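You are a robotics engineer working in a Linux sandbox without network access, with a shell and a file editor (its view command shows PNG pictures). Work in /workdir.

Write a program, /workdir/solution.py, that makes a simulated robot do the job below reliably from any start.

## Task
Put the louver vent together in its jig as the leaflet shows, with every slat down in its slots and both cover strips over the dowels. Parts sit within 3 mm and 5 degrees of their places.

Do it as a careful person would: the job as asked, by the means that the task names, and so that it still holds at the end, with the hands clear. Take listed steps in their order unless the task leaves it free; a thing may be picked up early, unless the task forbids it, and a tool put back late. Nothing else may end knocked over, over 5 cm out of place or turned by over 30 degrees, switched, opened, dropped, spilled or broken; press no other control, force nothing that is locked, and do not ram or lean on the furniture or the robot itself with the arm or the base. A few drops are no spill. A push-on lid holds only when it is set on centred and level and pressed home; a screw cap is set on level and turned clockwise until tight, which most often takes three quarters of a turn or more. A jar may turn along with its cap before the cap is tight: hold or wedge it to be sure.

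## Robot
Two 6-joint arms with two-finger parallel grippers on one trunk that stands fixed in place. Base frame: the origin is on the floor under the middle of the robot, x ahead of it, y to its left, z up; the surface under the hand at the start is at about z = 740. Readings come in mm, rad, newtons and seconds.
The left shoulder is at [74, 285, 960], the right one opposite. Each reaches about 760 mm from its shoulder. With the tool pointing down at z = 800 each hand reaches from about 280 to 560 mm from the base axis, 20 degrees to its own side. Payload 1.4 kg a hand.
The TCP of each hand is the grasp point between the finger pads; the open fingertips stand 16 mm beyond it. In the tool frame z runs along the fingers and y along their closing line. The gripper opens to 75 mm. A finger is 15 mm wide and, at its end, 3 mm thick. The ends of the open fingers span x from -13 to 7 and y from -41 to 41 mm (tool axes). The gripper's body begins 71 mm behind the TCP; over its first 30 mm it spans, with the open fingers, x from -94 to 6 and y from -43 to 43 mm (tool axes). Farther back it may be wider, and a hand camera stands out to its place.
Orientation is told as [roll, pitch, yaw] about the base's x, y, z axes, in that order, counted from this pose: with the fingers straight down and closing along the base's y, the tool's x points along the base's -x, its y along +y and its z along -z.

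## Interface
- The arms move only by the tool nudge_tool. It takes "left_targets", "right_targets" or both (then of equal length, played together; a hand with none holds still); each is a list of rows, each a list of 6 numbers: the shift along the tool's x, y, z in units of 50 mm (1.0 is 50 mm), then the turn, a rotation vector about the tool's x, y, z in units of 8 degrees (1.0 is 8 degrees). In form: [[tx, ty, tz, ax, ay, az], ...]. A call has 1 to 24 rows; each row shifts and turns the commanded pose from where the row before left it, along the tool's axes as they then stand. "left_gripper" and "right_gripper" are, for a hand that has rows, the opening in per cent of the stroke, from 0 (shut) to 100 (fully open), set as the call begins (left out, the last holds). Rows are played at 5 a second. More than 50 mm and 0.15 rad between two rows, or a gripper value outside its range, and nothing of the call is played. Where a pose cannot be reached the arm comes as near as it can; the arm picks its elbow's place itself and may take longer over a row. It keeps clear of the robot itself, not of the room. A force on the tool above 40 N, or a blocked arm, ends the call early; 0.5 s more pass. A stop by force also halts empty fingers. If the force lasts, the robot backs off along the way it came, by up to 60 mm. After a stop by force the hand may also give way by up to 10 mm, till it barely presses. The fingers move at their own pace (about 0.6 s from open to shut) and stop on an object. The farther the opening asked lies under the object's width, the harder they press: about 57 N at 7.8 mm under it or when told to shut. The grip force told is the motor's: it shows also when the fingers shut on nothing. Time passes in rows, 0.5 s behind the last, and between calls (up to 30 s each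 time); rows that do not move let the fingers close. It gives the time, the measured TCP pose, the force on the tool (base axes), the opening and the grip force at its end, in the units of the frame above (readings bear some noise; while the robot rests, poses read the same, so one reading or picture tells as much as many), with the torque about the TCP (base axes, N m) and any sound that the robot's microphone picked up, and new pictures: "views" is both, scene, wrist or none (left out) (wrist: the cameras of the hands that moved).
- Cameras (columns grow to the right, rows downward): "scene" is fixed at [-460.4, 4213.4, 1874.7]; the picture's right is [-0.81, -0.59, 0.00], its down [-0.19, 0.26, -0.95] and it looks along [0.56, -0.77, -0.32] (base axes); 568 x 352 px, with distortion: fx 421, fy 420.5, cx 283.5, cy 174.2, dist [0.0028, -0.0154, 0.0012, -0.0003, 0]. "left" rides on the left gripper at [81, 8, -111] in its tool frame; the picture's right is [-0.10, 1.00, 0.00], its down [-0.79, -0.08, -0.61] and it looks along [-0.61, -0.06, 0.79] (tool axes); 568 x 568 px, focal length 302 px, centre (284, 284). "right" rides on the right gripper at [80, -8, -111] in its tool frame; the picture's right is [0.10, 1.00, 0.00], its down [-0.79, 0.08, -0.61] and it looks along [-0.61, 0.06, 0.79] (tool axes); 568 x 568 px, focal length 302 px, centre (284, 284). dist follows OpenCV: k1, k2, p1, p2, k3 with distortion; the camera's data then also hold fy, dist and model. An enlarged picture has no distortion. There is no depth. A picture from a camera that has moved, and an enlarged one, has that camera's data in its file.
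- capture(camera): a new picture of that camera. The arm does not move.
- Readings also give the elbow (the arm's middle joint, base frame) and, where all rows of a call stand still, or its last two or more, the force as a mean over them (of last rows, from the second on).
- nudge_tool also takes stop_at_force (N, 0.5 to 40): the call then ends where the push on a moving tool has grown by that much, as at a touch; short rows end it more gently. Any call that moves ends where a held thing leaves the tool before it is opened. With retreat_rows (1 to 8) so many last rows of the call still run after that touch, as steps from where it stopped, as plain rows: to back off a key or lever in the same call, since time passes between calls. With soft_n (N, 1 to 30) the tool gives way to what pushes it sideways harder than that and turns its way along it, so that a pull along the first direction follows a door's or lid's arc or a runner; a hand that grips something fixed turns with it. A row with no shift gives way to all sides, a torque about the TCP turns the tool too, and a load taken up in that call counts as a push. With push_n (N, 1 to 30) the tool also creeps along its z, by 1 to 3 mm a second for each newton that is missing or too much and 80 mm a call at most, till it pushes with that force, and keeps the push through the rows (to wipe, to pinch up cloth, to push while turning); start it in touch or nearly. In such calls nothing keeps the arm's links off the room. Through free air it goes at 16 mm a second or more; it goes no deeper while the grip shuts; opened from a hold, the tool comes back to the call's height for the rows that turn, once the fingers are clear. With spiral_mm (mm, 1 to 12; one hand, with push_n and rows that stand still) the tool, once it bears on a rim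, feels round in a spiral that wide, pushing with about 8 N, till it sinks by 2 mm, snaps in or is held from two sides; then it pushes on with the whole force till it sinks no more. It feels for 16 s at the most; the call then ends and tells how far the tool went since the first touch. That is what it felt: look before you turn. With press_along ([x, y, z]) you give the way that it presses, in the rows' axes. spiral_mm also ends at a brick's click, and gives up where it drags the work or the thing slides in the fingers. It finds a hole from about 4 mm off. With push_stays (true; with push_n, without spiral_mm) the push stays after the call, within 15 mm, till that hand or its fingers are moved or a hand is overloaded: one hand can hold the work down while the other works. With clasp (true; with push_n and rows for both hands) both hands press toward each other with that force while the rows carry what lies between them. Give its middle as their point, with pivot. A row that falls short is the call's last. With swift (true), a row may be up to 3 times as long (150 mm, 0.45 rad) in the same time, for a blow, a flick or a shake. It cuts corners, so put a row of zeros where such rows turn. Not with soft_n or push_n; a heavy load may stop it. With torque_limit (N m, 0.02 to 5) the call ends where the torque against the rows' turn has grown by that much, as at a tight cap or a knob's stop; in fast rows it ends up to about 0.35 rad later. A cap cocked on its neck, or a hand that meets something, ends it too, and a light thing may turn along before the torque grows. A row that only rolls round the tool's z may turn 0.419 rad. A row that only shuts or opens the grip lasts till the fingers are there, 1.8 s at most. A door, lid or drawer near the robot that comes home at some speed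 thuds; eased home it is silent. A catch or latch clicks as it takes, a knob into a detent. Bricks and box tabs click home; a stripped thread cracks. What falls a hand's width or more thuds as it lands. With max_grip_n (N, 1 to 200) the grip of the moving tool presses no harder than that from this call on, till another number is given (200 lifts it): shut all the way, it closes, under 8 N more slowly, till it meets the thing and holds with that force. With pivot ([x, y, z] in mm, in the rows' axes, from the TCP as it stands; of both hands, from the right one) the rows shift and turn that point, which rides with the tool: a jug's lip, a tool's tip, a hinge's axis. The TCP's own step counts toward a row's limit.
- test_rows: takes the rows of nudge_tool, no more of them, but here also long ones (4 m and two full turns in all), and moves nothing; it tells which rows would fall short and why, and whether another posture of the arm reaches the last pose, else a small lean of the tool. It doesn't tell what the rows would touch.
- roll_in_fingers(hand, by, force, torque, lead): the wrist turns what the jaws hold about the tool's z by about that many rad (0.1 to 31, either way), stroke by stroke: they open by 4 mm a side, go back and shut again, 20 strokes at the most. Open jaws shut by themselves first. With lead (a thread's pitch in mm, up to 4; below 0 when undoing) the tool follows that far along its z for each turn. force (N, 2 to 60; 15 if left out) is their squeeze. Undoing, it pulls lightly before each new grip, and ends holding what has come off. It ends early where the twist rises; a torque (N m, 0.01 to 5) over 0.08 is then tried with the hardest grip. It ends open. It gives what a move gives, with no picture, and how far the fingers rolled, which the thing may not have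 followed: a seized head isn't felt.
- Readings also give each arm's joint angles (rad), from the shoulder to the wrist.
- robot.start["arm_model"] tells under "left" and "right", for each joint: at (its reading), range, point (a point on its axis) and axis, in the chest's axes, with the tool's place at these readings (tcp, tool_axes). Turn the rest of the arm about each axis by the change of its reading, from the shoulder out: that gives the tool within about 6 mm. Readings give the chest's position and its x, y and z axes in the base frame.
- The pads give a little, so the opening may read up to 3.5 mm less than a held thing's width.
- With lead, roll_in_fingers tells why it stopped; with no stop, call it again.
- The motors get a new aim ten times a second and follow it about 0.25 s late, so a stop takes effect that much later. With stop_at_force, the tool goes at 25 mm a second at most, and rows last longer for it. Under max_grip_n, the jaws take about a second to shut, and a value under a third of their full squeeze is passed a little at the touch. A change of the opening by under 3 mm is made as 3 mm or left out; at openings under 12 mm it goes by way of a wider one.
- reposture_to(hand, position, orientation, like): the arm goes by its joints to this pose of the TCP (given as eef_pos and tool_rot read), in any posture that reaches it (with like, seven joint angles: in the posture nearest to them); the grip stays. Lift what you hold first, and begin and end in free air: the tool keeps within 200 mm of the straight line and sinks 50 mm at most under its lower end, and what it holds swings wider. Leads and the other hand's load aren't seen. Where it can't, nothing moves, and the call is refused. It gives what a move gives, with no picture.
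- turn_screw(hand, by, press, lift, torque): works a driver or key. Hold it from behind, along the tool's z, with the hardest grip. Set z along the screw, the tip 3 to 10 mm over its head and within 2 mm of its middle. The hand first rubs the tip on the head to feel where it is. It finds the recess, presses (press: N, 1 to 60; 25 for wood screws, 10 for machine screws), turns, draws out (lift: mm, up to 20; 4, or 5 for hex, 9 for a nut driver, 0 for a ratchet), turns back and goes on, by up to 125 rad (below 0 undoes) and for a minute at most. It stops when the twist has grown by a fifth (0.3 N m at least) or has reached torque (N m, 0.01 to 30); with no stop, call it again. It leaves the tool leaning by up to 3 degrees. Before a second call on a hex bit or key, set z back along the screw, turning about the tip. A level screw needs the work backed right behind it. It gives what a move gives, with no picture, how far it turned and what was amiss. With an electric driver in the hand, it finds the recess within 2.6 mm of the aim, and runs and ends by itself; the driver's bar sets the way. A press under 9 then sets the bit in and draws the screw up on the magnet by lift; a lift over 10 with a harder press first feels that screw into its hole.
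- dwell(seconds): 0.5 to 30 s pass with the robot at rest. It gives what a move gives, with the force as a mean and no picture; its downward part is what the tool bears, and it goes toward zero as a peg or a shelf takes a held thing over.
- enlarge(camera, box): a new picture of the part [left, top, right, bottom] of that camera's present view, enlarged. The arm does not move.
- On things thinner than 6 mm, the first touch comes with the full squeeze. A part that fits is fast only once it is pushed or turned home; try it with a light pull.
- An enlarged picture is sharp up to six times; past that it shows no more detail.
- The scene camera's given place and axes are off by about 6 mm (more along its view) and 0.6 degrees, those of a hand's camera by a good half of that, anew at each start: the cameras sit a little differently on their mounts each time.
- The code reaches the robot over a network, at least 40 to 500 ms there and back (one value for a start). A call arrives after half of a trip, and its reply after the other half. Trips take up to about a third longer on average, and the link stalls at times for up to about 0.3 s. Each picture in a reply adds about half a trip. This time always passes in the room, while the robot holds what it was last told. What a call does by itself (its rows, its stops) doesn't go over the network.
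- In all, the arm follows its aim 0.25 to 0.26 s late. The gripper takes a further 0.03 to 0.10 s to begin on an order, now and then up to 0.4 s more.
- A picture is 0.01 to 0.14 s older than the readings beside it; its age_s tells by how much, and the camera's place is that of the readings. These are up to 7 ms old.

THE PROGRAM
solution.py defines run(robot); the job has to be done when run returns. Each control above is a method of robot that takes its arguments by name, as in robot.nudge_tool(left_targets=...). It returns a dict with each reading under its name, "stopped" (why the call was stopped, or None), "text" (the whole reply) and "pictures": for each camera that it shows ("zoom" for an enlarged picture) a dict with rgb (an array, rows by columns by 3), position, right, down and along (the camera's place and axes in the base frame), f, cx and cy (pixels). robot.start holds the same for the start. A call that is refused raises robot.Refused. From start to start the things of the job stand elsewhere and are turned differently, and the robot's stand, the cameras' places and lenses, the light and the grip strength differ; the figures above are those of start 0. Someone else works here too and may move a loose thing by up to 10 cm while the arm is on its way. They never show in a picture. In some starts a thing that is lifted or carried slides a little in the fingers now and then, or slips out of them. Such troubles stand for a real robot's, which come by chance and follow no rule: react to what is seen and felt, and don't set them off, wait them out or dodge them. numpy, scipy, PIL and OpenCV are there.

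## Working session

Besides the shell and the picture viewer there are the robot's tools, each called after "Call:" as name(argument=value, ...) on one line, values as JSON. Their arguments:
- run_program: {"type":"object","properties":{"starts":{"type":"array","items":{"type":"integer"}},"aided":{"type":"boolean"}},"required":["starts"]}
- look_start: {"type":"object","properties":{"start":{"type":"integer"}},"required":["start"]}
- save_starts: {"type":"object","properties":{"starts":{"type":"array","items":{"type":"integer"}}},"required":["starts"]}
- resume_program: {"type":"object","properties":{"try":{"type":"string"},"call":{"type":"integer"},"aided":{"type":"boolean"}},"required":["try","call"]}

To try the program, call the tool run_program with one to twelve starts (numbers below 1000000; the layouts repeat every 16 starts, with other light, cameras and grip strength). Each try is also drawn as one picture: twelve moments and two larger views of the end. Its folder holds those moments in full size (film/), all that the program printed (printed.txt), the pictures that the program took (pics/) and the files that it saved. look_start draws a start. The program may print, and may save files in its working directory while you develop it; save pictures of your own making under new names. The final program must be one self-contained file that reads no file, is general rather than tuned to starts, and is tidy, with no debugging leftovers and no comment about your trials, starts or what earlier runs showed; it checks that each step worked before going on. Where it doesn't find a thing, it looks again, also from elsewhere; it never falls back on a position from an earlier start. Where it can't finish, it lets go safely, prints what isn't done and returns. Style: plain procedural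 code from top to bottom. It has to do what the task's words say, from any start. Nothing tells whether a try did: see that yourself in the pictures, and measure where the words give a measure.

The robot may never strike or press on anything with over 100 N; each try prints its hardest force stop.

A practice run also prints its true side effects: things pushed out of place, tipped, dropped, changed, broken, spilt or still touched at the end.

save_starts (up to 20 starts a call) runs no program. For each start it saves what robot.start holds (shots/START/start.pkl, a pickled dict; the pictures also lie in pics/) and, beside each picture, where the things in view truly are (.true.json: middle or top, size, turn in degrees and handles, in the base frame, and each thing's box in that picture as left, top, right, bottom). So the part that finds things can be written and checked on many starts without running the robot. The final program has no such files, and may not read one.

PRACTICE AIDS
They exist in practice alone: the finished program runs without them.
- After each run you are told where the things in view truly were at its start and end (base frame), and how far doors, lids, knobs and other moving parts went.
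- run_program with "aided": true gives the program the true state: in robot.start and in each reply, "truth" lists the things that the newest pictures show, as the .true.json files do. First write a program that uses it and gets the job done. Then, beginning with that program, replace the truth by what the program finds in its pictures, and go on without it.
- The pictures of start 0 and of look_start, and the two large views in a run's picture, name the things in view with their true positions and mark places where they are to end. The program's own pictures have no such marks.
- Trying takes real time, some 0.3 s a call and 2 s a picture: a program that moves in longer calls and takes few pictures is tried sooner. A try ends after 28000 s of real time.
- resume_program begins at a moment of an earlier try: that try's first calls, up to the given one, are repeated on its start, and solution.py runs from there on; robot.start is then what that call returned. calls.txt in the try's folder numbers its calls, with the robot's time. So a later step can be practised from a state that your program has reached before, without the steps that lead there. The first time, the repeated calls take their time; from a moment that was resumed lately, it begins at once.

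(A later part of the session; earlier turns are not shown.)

Call:
run_program(starts=[106,107,108,109,111,97,99,100], aided=true)

```text
start 106: the program ran to its end; ended at 1059 s after 427 calls; force stops 0; side effects: none; picture: runs/021_start106/film.png
truly, at the start (base frame, mm): slotted stile middle [537.0, 358.0, 759.0], turned -3.0 degrees; short rail middle [616.0, -233.0, 759.0], turned -94.0 degrees; cover strip middle [536.0, 512.0, 746.0], turned -1.0 degrees; slotted stile middle [529.0, 447.0, 759.0], turned 0.0 degrees; short rail middle [788.0, -321.0, 759.0], turned -51.0 degrees; cover strip middle [575.0, 600.0, 746.0], turned -2.0 degrees; louver slat middle [358.0, -195.0, 766.0], turned 178.0 degrees; louver slat middle [386.0, -197.0, 766.0], turned 176.0 degrees; louver slat middle [414.0, -199.0, 766.0], turned 176.0 degrees; louver slat middle [442.0, -201.0, 766.0], turned 178.0 degrees; louver slat middle [470.0, -203.0, 766.0], turned 178.0 degrees; louver slat middle [498.0, -205.0, 766.0], turned 176.0 degrees; louver slat middle [526.0, -207.0, 766.0], turned 178.0 degrees; louver slat middle [554.0, -209.0, 766.0], turned 178.0 degrees; dowel middle [371.0, -351.0, 774.0], turned -86.0 degrees; dowel middle [416.0, -348.0, 774.0], turned -86.0 degrees
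truly, at the end (base frame, mm): slotted stile middle [408.0, 121.0, 771.0], turned -90.0 degrees; short rail middle [509.0, -29.0, 771.0], turned 180.0 degrees; cover strip middle [536.0, 512.0, 746.0], turned -1.0 degrees; slotted stile middle [611.0, 120.0, 771.0], turned -90.0 degrees; short rail middle [509.0, 269.0, 771.0], turned 180.0 degrees; cover strip middle [575.0, 600.0, 746.0], turned -2.0 degrees; louver slat middle [358.0, -195.0, 766.0], turned 178.0 degrees; louver slat middle [386.0, -197.0, 766.0], turned 176.0 degrees; louver slat middle [414.0, -199.0, 766.0], turned 176.0 degrees; louver slat middle [442.0, -201.0, 766.0], turned 178.0 degrees; louver slat middle [470.0, -203.0, 766.0], turned 178.0 degrees; louver slat middle [498.0, -205.0, 766.0], turned 176.0 degrees; louver slat middle [526.0, -207.0, 766.0], turned 178.0 degrees; louver slat middle [554.0, -209.0, 766.0], turned 178.0 degrees; dowel middle [723.0, 171.0, 745.0], turned 87.0 degrees; dowel middle [416.0, -348.0, 774.0], turned -86.0 degrees
Stopped: no way to take it was found. Not done: far left dowel, near left dowel, far right dowel, near right dowel, slat 1 from the left, slat 2 from the left, slat 3 from the left, slat 4 from the left, slat 5 from the left, slat 6 from the left, slat 7 from the left, slat 8 from the left, far strip, near strip.
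seated 4

start 107: the program ran to its end; ended at 1330 s after 554 calls; force stops 0; side effects: none; picture: runs/021_start107/film.png
truly, at the start (base frame, mm): slotted stile middle [416.0, 300.0, 759.0], turned 2.0 degrees; short rail middle [636.0, -193.0, 759.0], turned -90.0 degrees; cover strip middle [426.0, 448.0, 746.0], turned 2.0 degrees; slotted stile middle [453.0, 378.0, 759.0], turned 5.0 degrees; short rail middle [515.0, -253.0, 759.0], turned -91.0 degrees; cover strip middle [536.0, 577.0, 746.0], turned -27.0 degrees; louver slat middle [264.0, -221.0, 766.0], turned 90.0 degrees; louver slat middle [292.0, -222.0, 766.0], turned 90.0 degrees; louver slat middle [320.0, -223.0, 766.0], turned 90.0 degrees; louver slat middle [348.0, -224.0, 766.0], turned 90.0 degrees; louver slat middle [376.0, -225.0, 766.0], turned 90.0 degrees; louver slat middle [404.0, -226.0, 766.0], turned 90.0 degrees; louver slat middle [432.0, -227.0, 766.0], turned 90.0 degrees; louver slat middle [460.0, -228.0, 766.0], turned 90.0 degrees; dowel middle [356.0, -414.0, 774.0], turned -97.0 degrees; dowel middle [400.0, -419.0, 774.0], turned -97.0 degrees
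truly, at the end (base frame, mm): slotted stile middle [308.0, 70.0, 771.0], turned -90.0 degrees; short rail middle [409.0, -79.0, 771.0], turned 0.0 degrees; cover strip middle [426.0, 448.0, 746.0], turned 2.0 degrees; slotted stile middle [511.0, 70.0, 771.0], turned -90.0 degrees; short rail middle [410.0, 219.0, 771.0], turned 0.0 degrees; cover strip middle [536.0, 577.0, 746.0], turned -27.0 degrees; louver slat middle [263.0, -221.0, 766.0], turned 103.0 degrees; louver slat middle [291.0, -222.0, 766.0], turned 101.0 degrees; louver slat middle [319.0, -223.0, 766.0], turned 100.0 degrees; louver slat middle [347.0, -224.0, 766.0], turned 101.0 degrees; louver slat middle [375.0, -225.0, 766.0], turned 107.0 degrees; louver slat middle [403.0, -226.0, 766.0], turned 113.0 degrees; louver slat middle [431.0, -228.0, 766.0], turned 122.0 degrees; louver slat middle [460.0, -226.0, 766.0], turned 175.0 degrees; dowel middle [355.0, -414.0, 774.0], turned -97.0 degrees; dowel middle [308.0, 218.0, 781.0], turned 73.0 degrees
Stopped: the block was not found. Not done: far right dowel, near right dowel, slat 1 from the left, slat 2 from the left, slat 3 from the left, slat 4 from the left, slat 5 from the left, slat 6 from the left, slat 7 from the left, slat 8 from the left, far strip, near strip.
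seated 6

start 108: the program ran to its end; ended at 2601 s after 1126 calls; force stops 0; side effects: none; picture: runs/021_start108/film.png
truly, at the start (base frame, mm): slotted stile middle [387.0, 343.0, 759.0], turned -3.0 degrees; short rail middle [355.0, -423.0, 759.0], turned 176.0 degrees; cover strip middle [356.0, 502.0, 746.0], turned 1.0 degrees; slotted stile middle [399.0, 425.0, 759.0], turned 0.0 degrees; short rail middle [523.0, -299.0, 759.0], turned -95.0 degrees; cover strip middle [423.0, 619.0, 746.0], turned -172.0 degrees; louver slat middle [227.0, -202.0, 766.0], turned 178.0 degrees; louver slat middle [255.0, -199.0, 766.0], turned 178.0 degrees; louver slat middle [283.0, -196.0, 766.0], turned 178.0 degrees; louver slat middle [311.0, -193.0, 766.0], turned 178.0 degrees; louver slat middle [339.0, -190.0, 766.0], turned 178.0 degrees; louver slat middle [367.0, -187.0, 766.0], turned 178.0 degrees; louver slat middle [394.0, -184.0, 766.0], turned 178.0 degrees; louver slat middle [422.0, -181.0, 766.0], turned 178.0 degrees; dowel middle [265.0, -360.0, 774.0], turned -85.0 degrees; dowel middle [310.0, -356.0, 774.0], turned -85.0 degrees
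truly, at the end (base frame, mm): slotted stile middle [258.0, 120.0, 771.0], turned -90.0 degrees; short rail middle [360.0, -29.0, 771.0], turned -180.0 degrees; cover strip middle [259.0, 120.0, 796.0], turned -90.0 degrees; slotted stile middle [461.0, 121.0, 771.0], turned -90.0 degrees; short rail middle [360.0, 270.0, 771.0], turned -180.0 degrees; cover strip middle [461.0, 120.0, 796.0], turned 90.0 degrees; louver slat middle [360.0, 14.0, 772.0], turned -90.0 degrees; louver slat middle [359.0, 45.0, 772.0], turned -90.0 degrees; louver slat middle [359.0, 75.0, 772.0], turned -90.0 degrees; louver slat middle [359.0, 106.0, 772.0], turned -90.0 degrees; louver slat middle [359.0, 136.0, 772.0], turned -90.0 degrees; louver slat middle [360.0, 167.0, 772.0], turned -90.0 degrees; louver slat middle [359.0, 197.0, 772.0], turned -90.0 degrees; louver slat middle [359.0, 228.0, 772.0], turned -90.0 degrees; dowel middle [259.0, -29.0, 781.0], turned 46.0 degrees; dowel middle [259.0, 270.0, 781.0], turned 46.0 degrees
seated 18

start 109: the program ran to its end; ended at 3894 s after 1704 calls; force stops 0; side effects: none; picture: runs/021_start109/film.png
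truly, at the start (base frame, mm): slotted stile middle [546.0, 346.0, 759.0], turned -3.0 degrees; short rail middle [606.0, -193.0, 759.0], turned -92.0 degrees; cover strip middle [569.0, 505.0, 746.0], turned 4.0 degrees; slotted stile middle [533.0, 430.0, 759.0], turned -4.0 degrees; short rail middle [687.0, -204.0, 759.0], turned 97.0 degrees; cover strip middle [570.0, 579.0, 746.0], turned 4.0 degrees; louver slat middle [349.0, -180.0, 766.0], turned 178.0 degrees; louver slat middle [377.0, -181.0, 766.0], turned 178.0 degrees; louver slat middle [405.0, -181.0, 766.0], turned 176.0 degrees; louver slat middle [433.0, -182.0, 766.0], turned 178.0 degrees; louver slat middle [461.0, -183.0, 766.0], turned 178.0 degrees; louver slat middle [488.0, -184.0, 766.0], turned 176.0 degrees; louver slat middle [516.0, -185.0, 766.0], turned 178.0 degrees; louver slat middle [544.0, -186.0, 766.0], turned 178.0 degrees; dowel middle [425.0, -411.0, 774.0], turned -72.0 degrees; dowel middle [468.0, -396.0, 774.0], turned -72.0 degrees
truly, at the end (base frame, mm): slotted stile middle [383.0, 31.0, 772.0], turned -37.0 degrees; short rail middle [321.0, 205.0, 776.0], turned 56.0 degrees; cover strip middle [569.0, 505.0, 746.0], turned 4.0 degrees; slotted stile middle [538.0, 229.0, 779.0], turned -41.0 degrees; short rail middle [564.0, 22.0, 778.0], turned 53.0 degrees; cover strip middle [570.0, 579.0, 746.0], turned 4.0 degrees; louver slat middle [390.0, 217.0, 771.0], turned -50.0 degrees; louver slat middle [407.0, 203.0, 773.0], turned -53.0 degrees; louver slat middle [422.0, 181.0, 764.0], turned -50.0 degrees; louver slat middle [438.0, 166.0, 766.0], turned -44.0 degrees; louver slat middle [505.0, 131.0, 759.0], turned 91.0 degrees; louver slat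 middle [694.0, -77.0, 743.0], turned -165.0 degrees; louver slat middle [513.0, -185.0, 766.0], turned 177.0 degrees; louver slat middle [541.0, -187.0, 766.0], turned 177.0 degrees; dowel middle [502.0, -58.0, 791.0], turned 174.0 degrees; dowel middle [625.0, 103.0, 785.0], turned 98.0 degrees
Stopped: the slat 3 did not go in. Not done: slat 6 from the left, slat 7 from the left, slat 8 from the left, far strip, near strip.
seated 13

start 111: the program ran to its end; ended at 3913 s after 1622 calls; force stops 0; side effects: none; picture: runs/021_start111/film.png
truly, at the start (base frame, mm): slotted stile middle [366.0, 361.0, 759.0], turned 1.0 degrees; short rail middle [497.0, -257.0, 759.0], turned -77.0 degrees; cover strip middle [367.0, 510.0, 746.0], turned -178.0 degrees; slotted stile middle [368.0, 432.0, 759.0], turned -1.0 degrees; short rail middle [683.0, -227.0, 759.0], turned -100.0 degrees; cover strip middle [359.0, 579.0, 746.0], turned -3.0 degrees; louver slat middle [203.0, -201.0, 766.0], turned -48.0 degrees; louver slat middle [231.0, -198.0, 766.0], turned -14.0 degrees; louver slat middle [259.0, -196.0, 766.0], turned -14.0 degrees; louver slat middle [286.0, -194.0, 766.0], turned -48.0 degrees; louver slat middle [314.0, -192.0, 766.0], turned -48.0 degrees; louver slat middle [342.0, -190.0, 766.0], turned -14.0 degrees; louver slat middle [370.0, -188.0, 766.0], turned -48.0 degrees; louver slat middle [398.0, -186.0, 766.0], turned -48.0 degrees; dowel middle [264.0, -372.0, 774.0], turned -103.0 degrees; dowel middle [308.0, -382.0, 774.0], turned -103.0 degrees
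truly, at the end (base frame, mm): slotted stile middle [259.0, 121.0, 771.0], turned -90.0 degrees; short rail middle [360.0, 270.0, 771.0], turned 0.0 degrees; cover strip middle [461.0, 120.0, 796.0], turned 90.0 degrees; slotted stile middle [461.0, 121.0, 771.0], turned -90.0 degrees; short rail middle [360.0, -29.0, 771.0], turned 0.0 degrees; cover strip middle [258.0, 120.0, 796.0], turned -90.0 degrees; louver slat middle [360.0, 14.0, 772.0], turned -90.0 degrees; louver slat middle [360.0, 45.0, 772.0], turned -90.0 degrees; louver slat middle [359.0, 75.0, 772.0], turned -90.0 degrees; louver slat middle [360.0, 106.0, 772.0], turned -90.0 degrees; louver slat middle [359.0, 136.0, 772.0], turned -90.0 degrees; louver slat middle [360.0, 167.0, 772.0], turned -90.0 degrees; louver slat middle [360.0, 197.0, 772.0], turned 90.0 degrees; louver slat middle [359.0, 228.0, 772.0], turned -90.0 degrees; dowel middle [259.0, 270.0, 781.0], turned 60.0 degrees; dowel middle [259.0, -28.0, 781.0], turned 30.0 degrees
seated 18

start 97: the program ran to its end; ended at 3267 s after 1398 calls; force stops 1, the hardest at 49 N; side effects: none; picture: runs/021_start97/film.png
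truly, at the start (base frame, mm): slotted stile middle [388.0, 331.0, 759.0], turned 0.0 degrees; short rail middle [480.0, -295.0, 759.0], turned -90.0 degrees; slotted stile middle [395.0, 394.0, 759.0], turned 0.0 degrees; short rail middle [558.0, -304.0, 759.0], turned 94.0 degrees; cover strip middle [498.0, 547.0, 746.0], turned -7.0 degrees; louver slat middle [202.0, -241.0, 766.0], turned 178.0 degrees; louver slat middle [230.0, -239.0, 766.0], turned 177.0 degrees; louver slat middle [258.0, -237.0, 766.0], turned 179.0 degrees; louver slat middle [285.0, -235.0, 766.0], turned 178.0 degrees; louver slat middle [313.0, -233.0, 766.0], turned 178.0 degrees; louver slat middle [341.0, -231.0, 766.0], turned 176.0 degrees; louver slat middle [369.0, -229.0, 766.0], turned 178.0 degrees; louver slat middle [397.0, -227.0, 766.0], turned 178.0 degrees; dowel middle [218.0, -409.0, 774.0], turned -112.0 degrees; dowel middle [260.0, -426.0, 774.0], turned -112.0 degrees; dowel middle [302.0, -443.0, 774.0], turned -112.0 degrees
truly, at the end (base frame, mm): slotted stile middle [259.0, 71.0, 771.0], turned -90.0 degrees; short rail middle [360.0, 220.0, 771.0], turned 0.0 degrees; cover strip middle [461.0, 70.0, 796.0], turned -90.0 degrees; slotted stile middle [462.0, 71.0, 771.0], turned -90.0 degrees; short rail middle [360.0, -79.0, 771.0], turned 0.0 degrees; cover strip middle [260.0, 71.0, 796.0], turned -90.0 degrees; louver slat middle [360.0, -36.0, 772.0], turned -90.0 degrees; louver slat middle [360.0, -5.0, 772.0], turned -90.0 degrees; louver slat middle [361.0, 25.0, 772.0], turned 90.0 degrees; louver slat middle [361.0, 56.0, 772.0], turned -90.0 degrees; louver slat middle [361.0, 86.0, 772.0], turned -90.0 degrees; louver slat middle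 [361.0, 117.0, 772.0], turned -90.0 degrees; louver slat middle [361.0, 147.0, 772.0], turned -90.0 degrees; louver slat middle [361.0, 178.0, 772.0], turned -90.0 degrees; dowel middle [259.0, -79.0, 781.0], turned 164.0 degrees; dowel middle [461.0, -78.0, 781.0], turned -165.0 degrees
seated 18

start 99: the program ran to its end; ended at 1706 s after 661 calls; force stops 0; side effects: lv slat is still touched; picture: runs/021_start99/film.png
truly, at the start (base frame, mm): slotted stile middle [510.0, 323.0, 759.0], turned 3.0 degrees; short rail middle [469.0, -478.0, 759.0], turned -2.0 degrees; cover strip middle [520.0, 453.0, 746.0], turned 0.0 degrees; slotted stile middle [506.0, 399.0, 759.0], turned -1.0 degrees; short rail middle [730.0, -306.0, 759.0], turned -146.0 degrees; cover strip middle [622.0, 582.0, 746.0], turned -163.0 degrees; louver slat middle [375.0, -218.0, 766.0], turned 90.0 degrees; louver slat middle [403.0, -219.0, 766.0], turned 179.0 degrees; louver slat middle [431.0, -220.0, 766.0], turned 90.0 degrees; louver slat middle [459.0, -221.0, 766.0], turned 90.0 degrees; louver slat middle [487.0, -221.0, 766.0], turned 90.0 degrees; louver slat middle [515.0, -222.0, 766.0], turned 90.0 degrees; louver slat middle [543.0, -223.0, 766.0], turned 90.0 degrees; louver slat middle [571.0, -224.0, 766.0], turned 90.0 degrees; dowel middle [417.0, -356.0, 774.0], turned -93.0 degrees; dowel middle [462.0, -358.0, 774.0], turned -93.0 degrees
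truly, at the end (base frame, mm): slotted stile middle [408.0, 70.0, 771.0], turned -90.0 degrees; short rail middle [509.0, 219.0, 771.0], turned -180.0 degrees; cover strip middle [520.0, 453.0, 746.0], turned 0.0 degrees; slotted stile middle [611.0, 70.0, 771.0], turned -90.0 degrees; short rail middle [509.0, -79.0, 771.0], turned 180.0 degrees; cover strip middle [622.0, 582.0, 746.0], turned -163.0 degrees; louver slat middle [437.0, -151.0, 857.0], turned 154.0 degrees; louver slat middle [403.0, -219.0, 766.0], turned -1.0 degrees; louver slat middle [431.0, -220.0, 766.0], turned -1.0 degrees; louver slat middle [457.0, -220.0, 766.0], turned 179.0 degrees; louver slat middle [486.0, -221.0, 766.0], turned -2.0 degrees; louver slat middle [514.0, -222.0, 766.0], turned -3.0 degrees; louver slat middle [542.0, -222.0, 766.0], turned -4.0 degrees; louver slat middle [570.0, -223.0, 766.0], turned -6.0 degrees; dowel middle [408.0, -79.0, 781.0], turned -80.0 degrees; dowel middle [610.0, -79.0, 781.0], turned -104.0 degrees
Stopped: there is no free way. Not done: slat 1 from the left, slat 2 from the left, slat 3 from the left, slat 4 from the left, slat 5 from the left, slat 6 from the left, slat 7 from the left, slat 8 from the left, far strip, near strip.
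The right hand was not drawn back: the arm was stopped.
The left hand was not drawn back: the arm was stopped.
seated 8

start 100: the program ran to its end; ended at 1947 s after 888 calls; force stops 2, the hardest at 43 N; side effects: none; picture: runs/021_start100/film.png
truly, at the start (base frame, mm): slotted stile middle [526.0, 349.0, 759.0], turned 0.0 degrees; short rail middle [709.0, -89.0, 759.0], turned 93.0 degrees; cover strip middle [635.0, 487.0, 746.0], turned 5.0 degrees; slotted stile middle [555.0, 412.0, 759.0], turned -3.0 degrees; short rail middle [544.0, -415.0, 759.0], turned 176.0 degrees; cover strip middle [501.0, 594.0, 746.0], turned -166.0 degrees; louver slat middle [351.0, -186.0, 766.0], turned 90.0 degrees; louver slat middle [379.0, -189.0, 766.0], turned 90.0 degrees; louver slat middle [407.0, -192.0, 766.0], turned 90.0 degrees; louver slat middle [435.0, -195.0, 766.0], turned 90.0 degrees; louver slat middle [463.0, -198.0, 766.0], turned 90.0 degrees; louver slat middle [491.0, -201.0, 766.0], turned 90.0 degrees; louver slat middle [518.0, -203.0, 766.0], turned 90.0 degrees; louver slat middle [546.0, -206.0, 766.0], turned 90.0 degrees; dowel middle [360.0, -331.0, 774.0], turned -96.0 degrees; dowel middle [404.0, -336.0, 774.0], turned -96.0 degrees
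truly, at the end (base frame, mm): slotted stile middle [408.0, 120.0, 771.0], turned -90.0 degrees; short rail middle [509.0, -29.0, 771.0], turned 0.0 degrees; cover strip middle [635.0, 487.0, 746.0], turned 5.0 degrees; slotted stile middle [611.0, 119.0, 771.0], turned -90.0 degrees; short rail middle [509.0, 270.0, 771.0], turned 0.0 degrees; cover strip middle [501.0, 594.0, 746.0], turned -166.0 degrees; louver slat middle [351.0, -186.0, 766.0], turned 90.0 degrees; louver slat middle [379.0, -189.0, 766.0], turned 90.0 degrees; louver slat middle [407.0, -192.0, 766.0], turned 90.0 degrees; louver slat middle [435.0, -195.0, 766.0], turned 90.0 degrees; louver slat middle [463.0, -198.0, 766.0], turned 90.0 degrees; louver slat middle [491.0, -201.0, 766.0], turned 90.0 degrees; louver slat middle [518.0, -203.0, 766.0], turned 90.0 degrees; louver slat middle [546.0, -206.0, 766.0], turned 90.0 degrees; dowel middle [359.0, -317.0, 767.0], turned 166.0 degrees; dowel middle [610.0, -30.0, 781.0], turned -60.0 degrees
Stopped: the block was not found. Not done: near right dowel, slat 1 from the left, slat 2 from the left, slat 3 from the left, slat 4 from the left, slat 5 from the left, slat 6 from the left, slat 7 from the left, slat 8 from the left, far strip, near strip.
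seated 7
```

```bash
cd /workdir && for s in 106 107 100 99; do echo "== $s"; grep "SEAT \|DROP\|SETBACK\|search\|find \|STOPPED\|END\|put_away\|push_home\|drive_again" runs/021_start$s/trace.txt | tail -n +10 | cut -c1-135 | awk '{k=$0; sub(/^\[[0-9]+\]/,"",k); if(k!=p) print; p=k}' | tail -42; done
```

```text
== 106
[43] SEAT 0 far stile t=104 cpu=13
[68]   DROP far stile ['glide', 'g', 'settle', 'g'] [601.3 120.6 804.4]
[70] SETBACK in glide : the arm was stopped
[72]   search ['far stile']
[79]   find ['far stile'] False [] v 20 21
[83]   find ['far stile'] True [('far stile', [612.0, 126.0, 781.0], -86)] v 20 22
[120] SEAT 1 near stile t=312 cpu=23
[163] SEAT 2 left rail t=434 cpu=26
[197]   DROP rail 2 ['go', 'g', 'put_in', 'g'] [509.5 258.4 828.9]
[199] SETBACK in go : the arm was stopped
[201]   search ['rail 2']
[208]   find ['rail 2'] False [] v 43 44
[212]   find ['rail 2'] True [('rail 2', [496.0, 391.0, 760.0], -163)] v 43 45
[245] SETBACK in take : the fingers missed the rail 1
[282] SEAT 3 right rail t=766 cpu=41
[296] SETBACK in next_leg : no way to take it was found
[354] SEAT 4 far left dowel t=1004 cpu=48
[393]   DROP dowel 1 ['go', 'g', 'put_in', 'g'] [628.7 184.9 850.9]
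[395] SETBACK in go : the arm was stopped
[397]   search ['dowel 1']
[405]   find ['dowel 1'] True [('dowel 1', [717.0, 180.0, 745.0], -2)] v 78 79
[406] SETBACK in next_leg : no way to take it was found
[427] END 4 t=1148 cpu=55 rss=426
== 107
[42] SEAT 0 far stile t=113 cpu=14
[80] SEAT 1 near stile t=229 cpu=17
[90]   DROP near stile ['glide', 'g', 'take', 'g'] [408.6 309.8 815.4]
[92] SETBACK in glide : the arm was stopped
[94]   search ['near stile']
[101]   find ['near stile'] True [('near stile', [410.0, 317.0, 759.0], -3)] v 24 25
[138] SEAT 2 left rail t=378 cpu=22
[153]   STOPPED stopped in row 10 (right hand): the held thing left the tool; the commanded pose is now the measured one
[153] SETBACK in go : the arm was stopped
[155]   search ['rail 1']
[162]   find ['rail 1'] True [('rail 1', [537.0, -209.0, 772.0], 90)] v 36 37
[224] SEAT 3 right rail t=611 cpu=34
[241]   DROP rail 2 ['glide', 'g', 'settle', 'g'] [410.5 -72.7 811.5]
[243] SETBACK in glide : the arm was stopped
[245]   search ['rail 2']
[253]   find ['rail 2'] True [('rail 2', [407.0, -73.0, 786.0], 3)] v 52 53
[287] SEAT 4 far left dowel t=774 cpu=41
[353] SEAT 5 near left dowel t=967 cpu=45
[363]   DROP dowel 2 ['glide', 'g', 'take', 'g'] [ 458.2 -414.4  796.5]
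[365] SETBACK in glide : the arm was stopped
[367]   search ['dowel 2']
[376]   find ['dowel 2'] False [] v 77 78
[381]   find ['dowel 2'] False [] v 77 79
[385]   find ['dowel 2'] False [] v 77 80
[430]   find ['dowel 2'] True [('dowel 2', [410.0, -409.0, 782.0], -38)] v 77 93
[476] SEAT 6 far right dowel t=1247 cpu=57
[486] SETBACK in take : the dowel 3 was not where it had been
[487]   search ['block']
[495]   find ['block'] False [] v 108 109
[499]   find ['block'] False [] v 108 110
[504]   find ['block'] False [] v 108 111
[548]   find ['block'] False [] v 108 124
[554] END 6 t=1365 cpu=65 rss=521
== 100
[301] SETBACK in glide : the arm was stopped
[303]   search ['rail 2']
[311]   find ['rail 2'] True [('rail 2', [513.0, -25.0, 784.0], 1)] v 81 82
[356] SEAT 4 far left dowel t=834 cpu=55
[371]   DROP dowel 4 ['glide', 'g', 'take', 'g'] [ 371.6 -328.5  832.5]
[373] SETBACK in glide : the arm was stopped
[375]   search ['dowel 4']
[383]   find ['dowel 4'] False [] v 97 98
[387]   find ['dowel 4'] False [] v 97 99
[391]   find ['dowel 4'] True [('dowel 4', [416.0, -323.0, 775.0], 76)] v 97 100
[453]   STOPPED stopped in row 10 (left hand): the force on the tool passed its limit at 43 N (the readings are from after the stop); t
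[453] SETBACK in glide : the arm was stopped
[469]   STOPPED stopped in row 4 (left hand): the force on the tool passed its limit at 40 N (the readings are from after the stop); th
[469] SETBACK in go : the arm was stopped
[470] SEAT 5 near left dowel t=1124 cpu=66
[479] SETBACK in take : the dowel 3 was not where it had been
[480]   search ['block']
[488]   find ['block'] False [] v 123 124
[492]   find ['block'] False [] v 123 125
[497]   find ['block'] False [] v 123 126
[543]   find ['block'] True [('block', [436.0, -332.0, 751.0], 174)] v 123 139
[553] SETBACK in take : the dowel 3 was not where it had been
[554]   search ['block']
[563]   find ['block'] False [] v 144 145
[567]   find ['block'] False [] v 144 146
[572]   find ['block'] False [] v 144 147
[618]   find ['block'] True [('block', [435.0, -332.0, 751.0], 174)] v 144 160
[658]   DROP dowel 1 ['glide', 'g', 'settle', 'g'] [410.3 276.  834.8]
[660] SETBACK in glide : the arm was stopped
[662]   search ['dowel 1']
[670]   find ['dowel 1'] False [] v 167 168
[675]   find ['dowel 1'] False [] v 167 169
[680]   find ['dowel 1'] True [('dowel 1', [405.0, 358.0, 748.0], -138)] v 167 170
[759] SEAT 6 far right dowel t=1676 cpu=97
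[808] SEAT 7 near right dowel t=1819 cpu=99
[818] SETBACK in take : the dowel 3 was not where it had been
[819]   search ['block']
[826]   find ['block'] False [] v 199 200
[831]   find ['block'] False [] v 199 201
[835]   find ['block'] False [] v 199 202
[881]   find ['block'] False [] v 199 215
[888] END 7 t=1932 cpu=107 rss=455
== 99
[43] SEAT 0 far stile t=103 cpu=13
[90] SEAT 1 near stile t=232 cpu=16
[108]   DROP near stile ['go', 'g', 'go', 'g'] [515.  295.1 823. ]
[110] SETBACK in go : the arm was stopped
[112]   search ['near stile']
[120]   find ['near stile'] True [('near stile', [511.0, 295.0, 759.0], -8)] v 30 31
[127] SETBACK in take : the near stile was not where it had been
[128]   search ['near stile']
[136]   find ['near stile'] True [('near stile', [498.0, 376.0, 760.0], -9)] v 34 35
[172] SEAT 2 left rail t=421 cpu=25
[237] SEAT 3 right rail t=604 cpu=31
[276] SEAT 4 far left dowel t=723 cpu=34
[347] SEAT 5 near left dowel t=954 cpu=38
[360] SETBACK in next_leg : no way to take it was found
[412] SEAT 6 far right dowel t=1162 cpu=43
[425]   DROP dowel 2 ['go', 'g', 'put_in', 'g'] [ 596.  -223.6  851.9]
[427] SETBACK in go : the arm was stopped
[429]   search ['dowel 2']
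[437]   find ['dowel 2'] False [] v 96 97
[442]   find ['dowel 2'] True [('dowel 2', [597.0, -226.0, 771.0], -124)] v 96 98
[491] SEAT 7 near right dowel t=1358 cpu=49
[509]   DROP dowel 1 ['glide', 'g', 'take', 'g'] [ 415.5 -366.5  801.7]
[511] SETBACK in glide : the arm was stopped
[513]   search ['dowel 1']
[520]   find ['dowel 1'] False [] v 113 114
[524]   find ['dowel 1'] False [] v 113 115
[528]   find ['dowel 1'] True [('dowel 1', [418.0, -364.0, 776.0], -48)] v 113 116
[578] SEAT 8 slat 1 from the left t=1543 cpu=57
[598]   DROP slat 8 ['go', 'g', 'put_in', 'g'] [ 458.3 -161.9  865.2]
[600] SETBACK in go : the arm was stopped
[602]   search ['slat 8']
[611]   find ['slat 8'] True [('slat 8', [443.0, -159.0, 791.0], -117)] v 133 134
[624] SETBACK in go : the arm was stopped
[631] SETBACK in glide : the arm was stopped
[633] SETBACK in go : the arm was stopped
[656] SETBACK in go : there is no free way
[658]   put_away ['right']
[659] SETBACK in go : the arm was stopped
[661] END 8 t=1726 cpu=85 rss=434
```

```bash
cd /workdir && for s in 109 108 111 97; do echo "== $s"; grep "DROP\|SETBACK\|find \|STOPPED\|END\|put_away\|push_home\|drive_again" runs/021_start$s/trace.txt | tail -n +10 | grep -v "arm was stopped" | sed 's/\[.glide.*g.\]//; s/\[.go.*g.\]//; s/stopped in row//; s/; the commanded.*//' | cut -c1-110 | awk '{k=$0; sub(/^\[[0-9]+\]/,"",k); if(k!=p) print; p=k}' | tail -58; done
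```

```text
== 109
[61]   DROP far stile  [581.3 233.2 845.7]
[72]   find ['far stile'] True [('far stile', [579.0, 226.0, 775.0], -27)] v 20 21
[141]   DROP near stile  [402.3 129.6 799.5]
[158] SETBACK in put_in : the near stile had slid in the fingers
[296]   DROP dowel 4  [430.5  29.1 879. ]
[307]   find ['dowel 4'] False [] v 73 74
[311]   find ['dowel 4'] True [('dowel 4', [481.0, 7.0, 763.0], 162)] v 73 75
[419]   DROP dowel 1  [504.6  42.9 892.5]
[431]   find ['dowel 1'] False [] v 98 99
[435]   find ['dowel 1'] True [('dowel 1', [557.0, 18.0, 764.0], -24)] v 98 100
[462] SETBACK in take : the dowel 1 was not where it had been
[464]   STOPPED  1 (right hand): the held thing left the tool
[473]   find ['dowel 1'] False [] v 105 106
[478]   find ['dowel 1'] False [] v 105 107
[483]   find ['dowel 1'] True [('dowel 1', [498.0, 178.0, 764.0], 174)] v 105 108
[743]   DROP slat 7  [502.1 173.8 817.3]
[754]   find ['slat 7'] True [('slat 7', [504.0, 170.0, 800.0], 176)] v 163 164
[834] SETBACK in put_in : the slat 6 did not go in
[845]   DROP slat 6  [505.1 135.6 815.7]
[949]   DROP slat 4  [508.4  77.2 814.2]
[960]   find ['slat 4'] True [('slat 4', [511.0, 89.0, 786.0], -14)] v 212 213
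[999] SETBACK in put_in : the slat 4 did not go in
[1081] SETBACK in put_in : the slat 4 had slid in the fingers
[1124] SETBACK in put_in : the slat 4 was not seen in the hand
[1263]   push_home []
[1296]   DROP slat 3  [ 479.6 -179.   784.6]
[1307]   find ['slat 3'] True [('slat 3', [483.0, -179.0, 767.0], -92)] v 311 312
[1337] SETBACK in put_in : the slat 3 did not go in
[1695]   put_away ['right']
[1704] END 13 t=4230 cpu=199 rss=440
== 108
[67]   DROP far stile  [450.  119.1 794.9]
[71]   STOPPED  3 (left hand): the held thing left the tool
[80]   find ['far stile'] True [('far stile', [449.0, 121.0, 773.0], -90)] v 20 21
[162]   DROP rail 2  [537.1  81.4 781.9]
[174] SETBACK in put_in : the rail 2 had slid in the fingers
[208]   DROP rail 1  [ 346.8 -420.1  776.5]
[222] SETBACK in put_in : the rail 1 had slid in the fingers
[361]   DROP dowel 4  [248.1 267.7 822.6]
[485]   DROP dowel 2  [250.1 -29.2 824.2]
[701] SETBACK in put_in : the slat 4 did not go in
[703]   DROP slat 4  [347.6  77.  826.1]
[714]   find ['slat 4'] True [('slat 4', [350.0, 73.0, 793.0], 179)] v 155 156
[760] SETBACK in check_seat : the slat 4 lies beside its seat
[828] SETBACK in put_in : the slat 3 did not go in
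[911]   DROP slat 1  [351.6 -12.8 823.9]
[923]   find ['slat 1'] True [('slat 1', [351.0, -26.0, 792.0], 180)] v 206 207
[986]   DROP strip 1  [410.5 616.6 793.7]
[997]   find ['strip 1'] True [('strip 1', [411.0, 618.0, 745.0], 8)] v 217 218
[1012]   DROP strip 2  [343.8 499.2 770.6]
[1023]   find ['strip 2'] True [('strip 2', [344.0, 500.0, 746.0], 0)] v 222 223
[1072] SETBACK in take : the fingers missed the strip 2
[1080]   find ['strip 2'] True [('strip 2', [316.0, 585.0, 745.0], 2)] v 234 235
[1126] END 18 t=2817 cpu=120 rss=528
== 111
[55]   DROP far stile  [401.9 354.  834.9]
[68]   find ['far stile'] True [('far stile', [404.0, 353.0, 795.0], -30)] v 18 19
[167]   DROP rail 1  [505.8  51.1 854.7]
[178]   find ['rail 1'] False [] v 41 42
[182]   find ['rail 1'] True [('rail 1', [393.0, 471.0, 759.0], 3)] v 41 43
[191] SETBACK in take : the rail 1 was not where it had been
[200]   find ['rail 1'] False [] v 47 48
[204]   find ['rail 1'] False [] v 47 49
[209]   find ['rail 1'] False [] v 47 50
[254]   find ['rail 1'] True [('rail 1', [551.0, 82.0, 759.0], -88)] v 47 63
[452]   DROP dowel 4  [452.8 -79.3 918.5]
[464]   find ['dowel 4'] False [] v 101 102
[469]   find ['dowel 4'] True [('dowel 4', [466.0, -170.0, 748.0], 30)] v 101 103
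[652]   DROP slat 1  [354.1 200.4 826.4]
[665]   find ['slat 1'] True [('slat 1', [355.0, 185.0, 792.0], -1)] v 141 142
[678] SETBACK in take : the fingers missed the slat 1
[688]   find ['slat 1'] True [('slat 1', [357.0, 191.0, 792.0], -1)] v 145 146
[755]   DROP slat 2  [348.7 -11.5 869.4]
[768]   find ['slat 2'] True [('slat 2', [377.0, -33.0, 793.0], 79)] v 159 160
[815]   push_home []
[894]   DROP slat 4  [357.7 102.1 815.7]
[905]   find ['slat 4'] True [('slat 4', [356.0, 116.0, 787.0], 166)] v 195 196
[970]   DROP slat 5  [355.4  74.7 814.4]
[981]   find ['slat 5'] True [('slat 5', [353.0, 89.0, 789.0], -12)] v 210 211
[998] SETBACK in take : the fingers missed the slat 5
[1006]   find ['slat 5'] True [('slat 5', [353.0, 87.0, 787.0], -13)] v 216 217
[1033] SETBACK in put_in : the slat 5 had slid in the fingers
[1075]   DROP slat 6  [352.7  50.3 828.8]
[1086]   find ['slat 6'] True [('slat 6', [351.0, 46.0, 792.0], 179)] v 234 235
[1098] SETBACK in take : the fingers missed the slat 6
[1107]   find ['slat 6'] True [('slat 6', [351.0, 55.0, 795.0], -5)] v 238 239
[1118] SETBACK in take : the fingers missed the slat 6
[1127]   find ['slat 6'] True [('slat 6', [352.0, 57.0, 793.0], 174)] v 242 243
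[1136] SETBACK in take : the fingers missed the slat 6
[1144]   find ['slat 6'] True [('slat 6', [351.0, 43.0, 794.0], -6)] v 245 246
[1155] SETBACK in take : the fingers missed the slat 6
[1164]   find ['slat 6'] True [('slat 6', [350.0, 38.0, 793.0], 173)] v 249 250
[1174] SETBACK in take : the fingers missed the slat 6
[1182]   find ['slat 6'] False [] v 253 254
[1186]   find ['slat 6'] True [('slat 6', [349.0, 24.0, 792.0], 171)] v 253 255
[1196] SETBACK in take : the fingers missed the slat 6
[1204]   find ['slat 6'] True [('slat 6', [348.0, 17.0, 793.0], 175)] v 258 259
[1216] SETBACK in take : the fingers missed the slat 6
[1224]   find ['slat 6'] True [('slat 6', [346.0, 2.0, 792.0], -6)] v 262 263
[1234] SETBACK in take : the fingers missed the slat 6
[1242]   find ['slat 6'] True [('slat 6', [346.0, -14.0, 793.0], -5)] v 266 267
[1252] SETBACK in take : the fingers missed the slat 6
[1261]   find ['slat 6'] False [] v 270 271
[1265]   find ['slat 6'] False [] v 270 272
[1269]   find ['slat 6'] False [] v 270 273
[1314]   find ['slat 6'] True [('slat 6', [348.0, -28.0, 792.0], -7)] v 270 286
[1365] SETBACK in check_seat : the slat 6 lies beside its seat
[1507]   STOPPED  7 (left hand): the held thing left the tool
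[1516]   find ['strip 2'] True [('strip 2', [385.0, 468.0, 746.0], -3)] v 338 339
[1526]   DROP strip 2  [381.2 465.3 798.3]
[1538]   find ['strip 2'] True [('strip 2', [383.0, 466.0, 746.0], 177)] v 341 342
[1622] END 18 t=3694 cpu=260 rss=501
== 97
[93]   DROP near stile  [286.8  74.4 805.7]
[105]   find ['near stile'] True [('near stile', [285.0, 80.0, 780.0], -84)] v 25 26
[170]   DROP rail 2  [ 462.1 -312.   802. ]
[181]   find ['rail 2'] True [('rail 2', [468.0, -314.0, 760.0], 103)] v 39 40
[404] SETBACK in put_in : the dowel 1 had slid in the fingers
[407]   DROP dowel 1  [468.1  89.  900.6]
[418]   find ['dowel 1'] False [] v 82 83
[423]   find ['dowel 1'] True [('dowel 1', [539.0, 217.0, 752.0], -110)] v 82 84
[573]   DROP dowel 3  [ 467.2 -239.8  850.8]
[584]   find ['dowel 3'] False [] v 113 114
[588]   find ['dowel 3'] False [] v 113 115
[593]   find ['dowel 3'] False [] v 113 116
[638]   find ['dowel 3'] True [('dowel 3', [467.0, -239.0, 768.0], 147)] v 113 129
[712]   DROP dowel 2  [263.9 -96.3 837.6]
[723]   find ['dowel 2'] False [] v 146 147
[727]   find ['dowel 2'] True [('dowel 2', [265.0, -96.0, 817.0], 57)] v 146 148
[799]   DROP slat 8  [409.9  46.8 878. ]
[810]   find ['slat 8'] True [('slat 8', [378.0, 141.0, 778.0], -155)] v 163 164
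[825]   STOPPED  21 (right hand): the arm was blocked (hand on something outside)
[827]   STOPPED  10 (right hand): the force on the tool passed its limit at 49 N (the readings are from after 
[938] SETBACK in put_in : the slat 6 did not go in
[950]   DROP slat 6  [360.9  74.5 813.8]
[961]   find ['slat 6'] True [('slat 6', [364.0, 89.0, 790.0], 10)] v 191 192
[1094]   DROP slat 3  [ 252.5 -246.7  835. ]
[1105]   find ['slat 3'] True [('slat 3', [269.0, -246.0, 764.0], -88)] v 227 228
[1215] SETBACK in go : there is no free way
[1314]   STOPPED  11 (left hand): the held thing left the tool
[1324]   find ['strip 2'] True [('strip 2', [517.0, 526.0, 746.0], 170)] v 274 275
[1342]   DROP strip 2  [516.2 523.5 802.1]
[1353]   find ['strip 2'] True [('strip 2', [516.0, 524.0, 747.0], -11)] v 279 280
[1398] END 18 t=3270 cpu=174 rss=496
```

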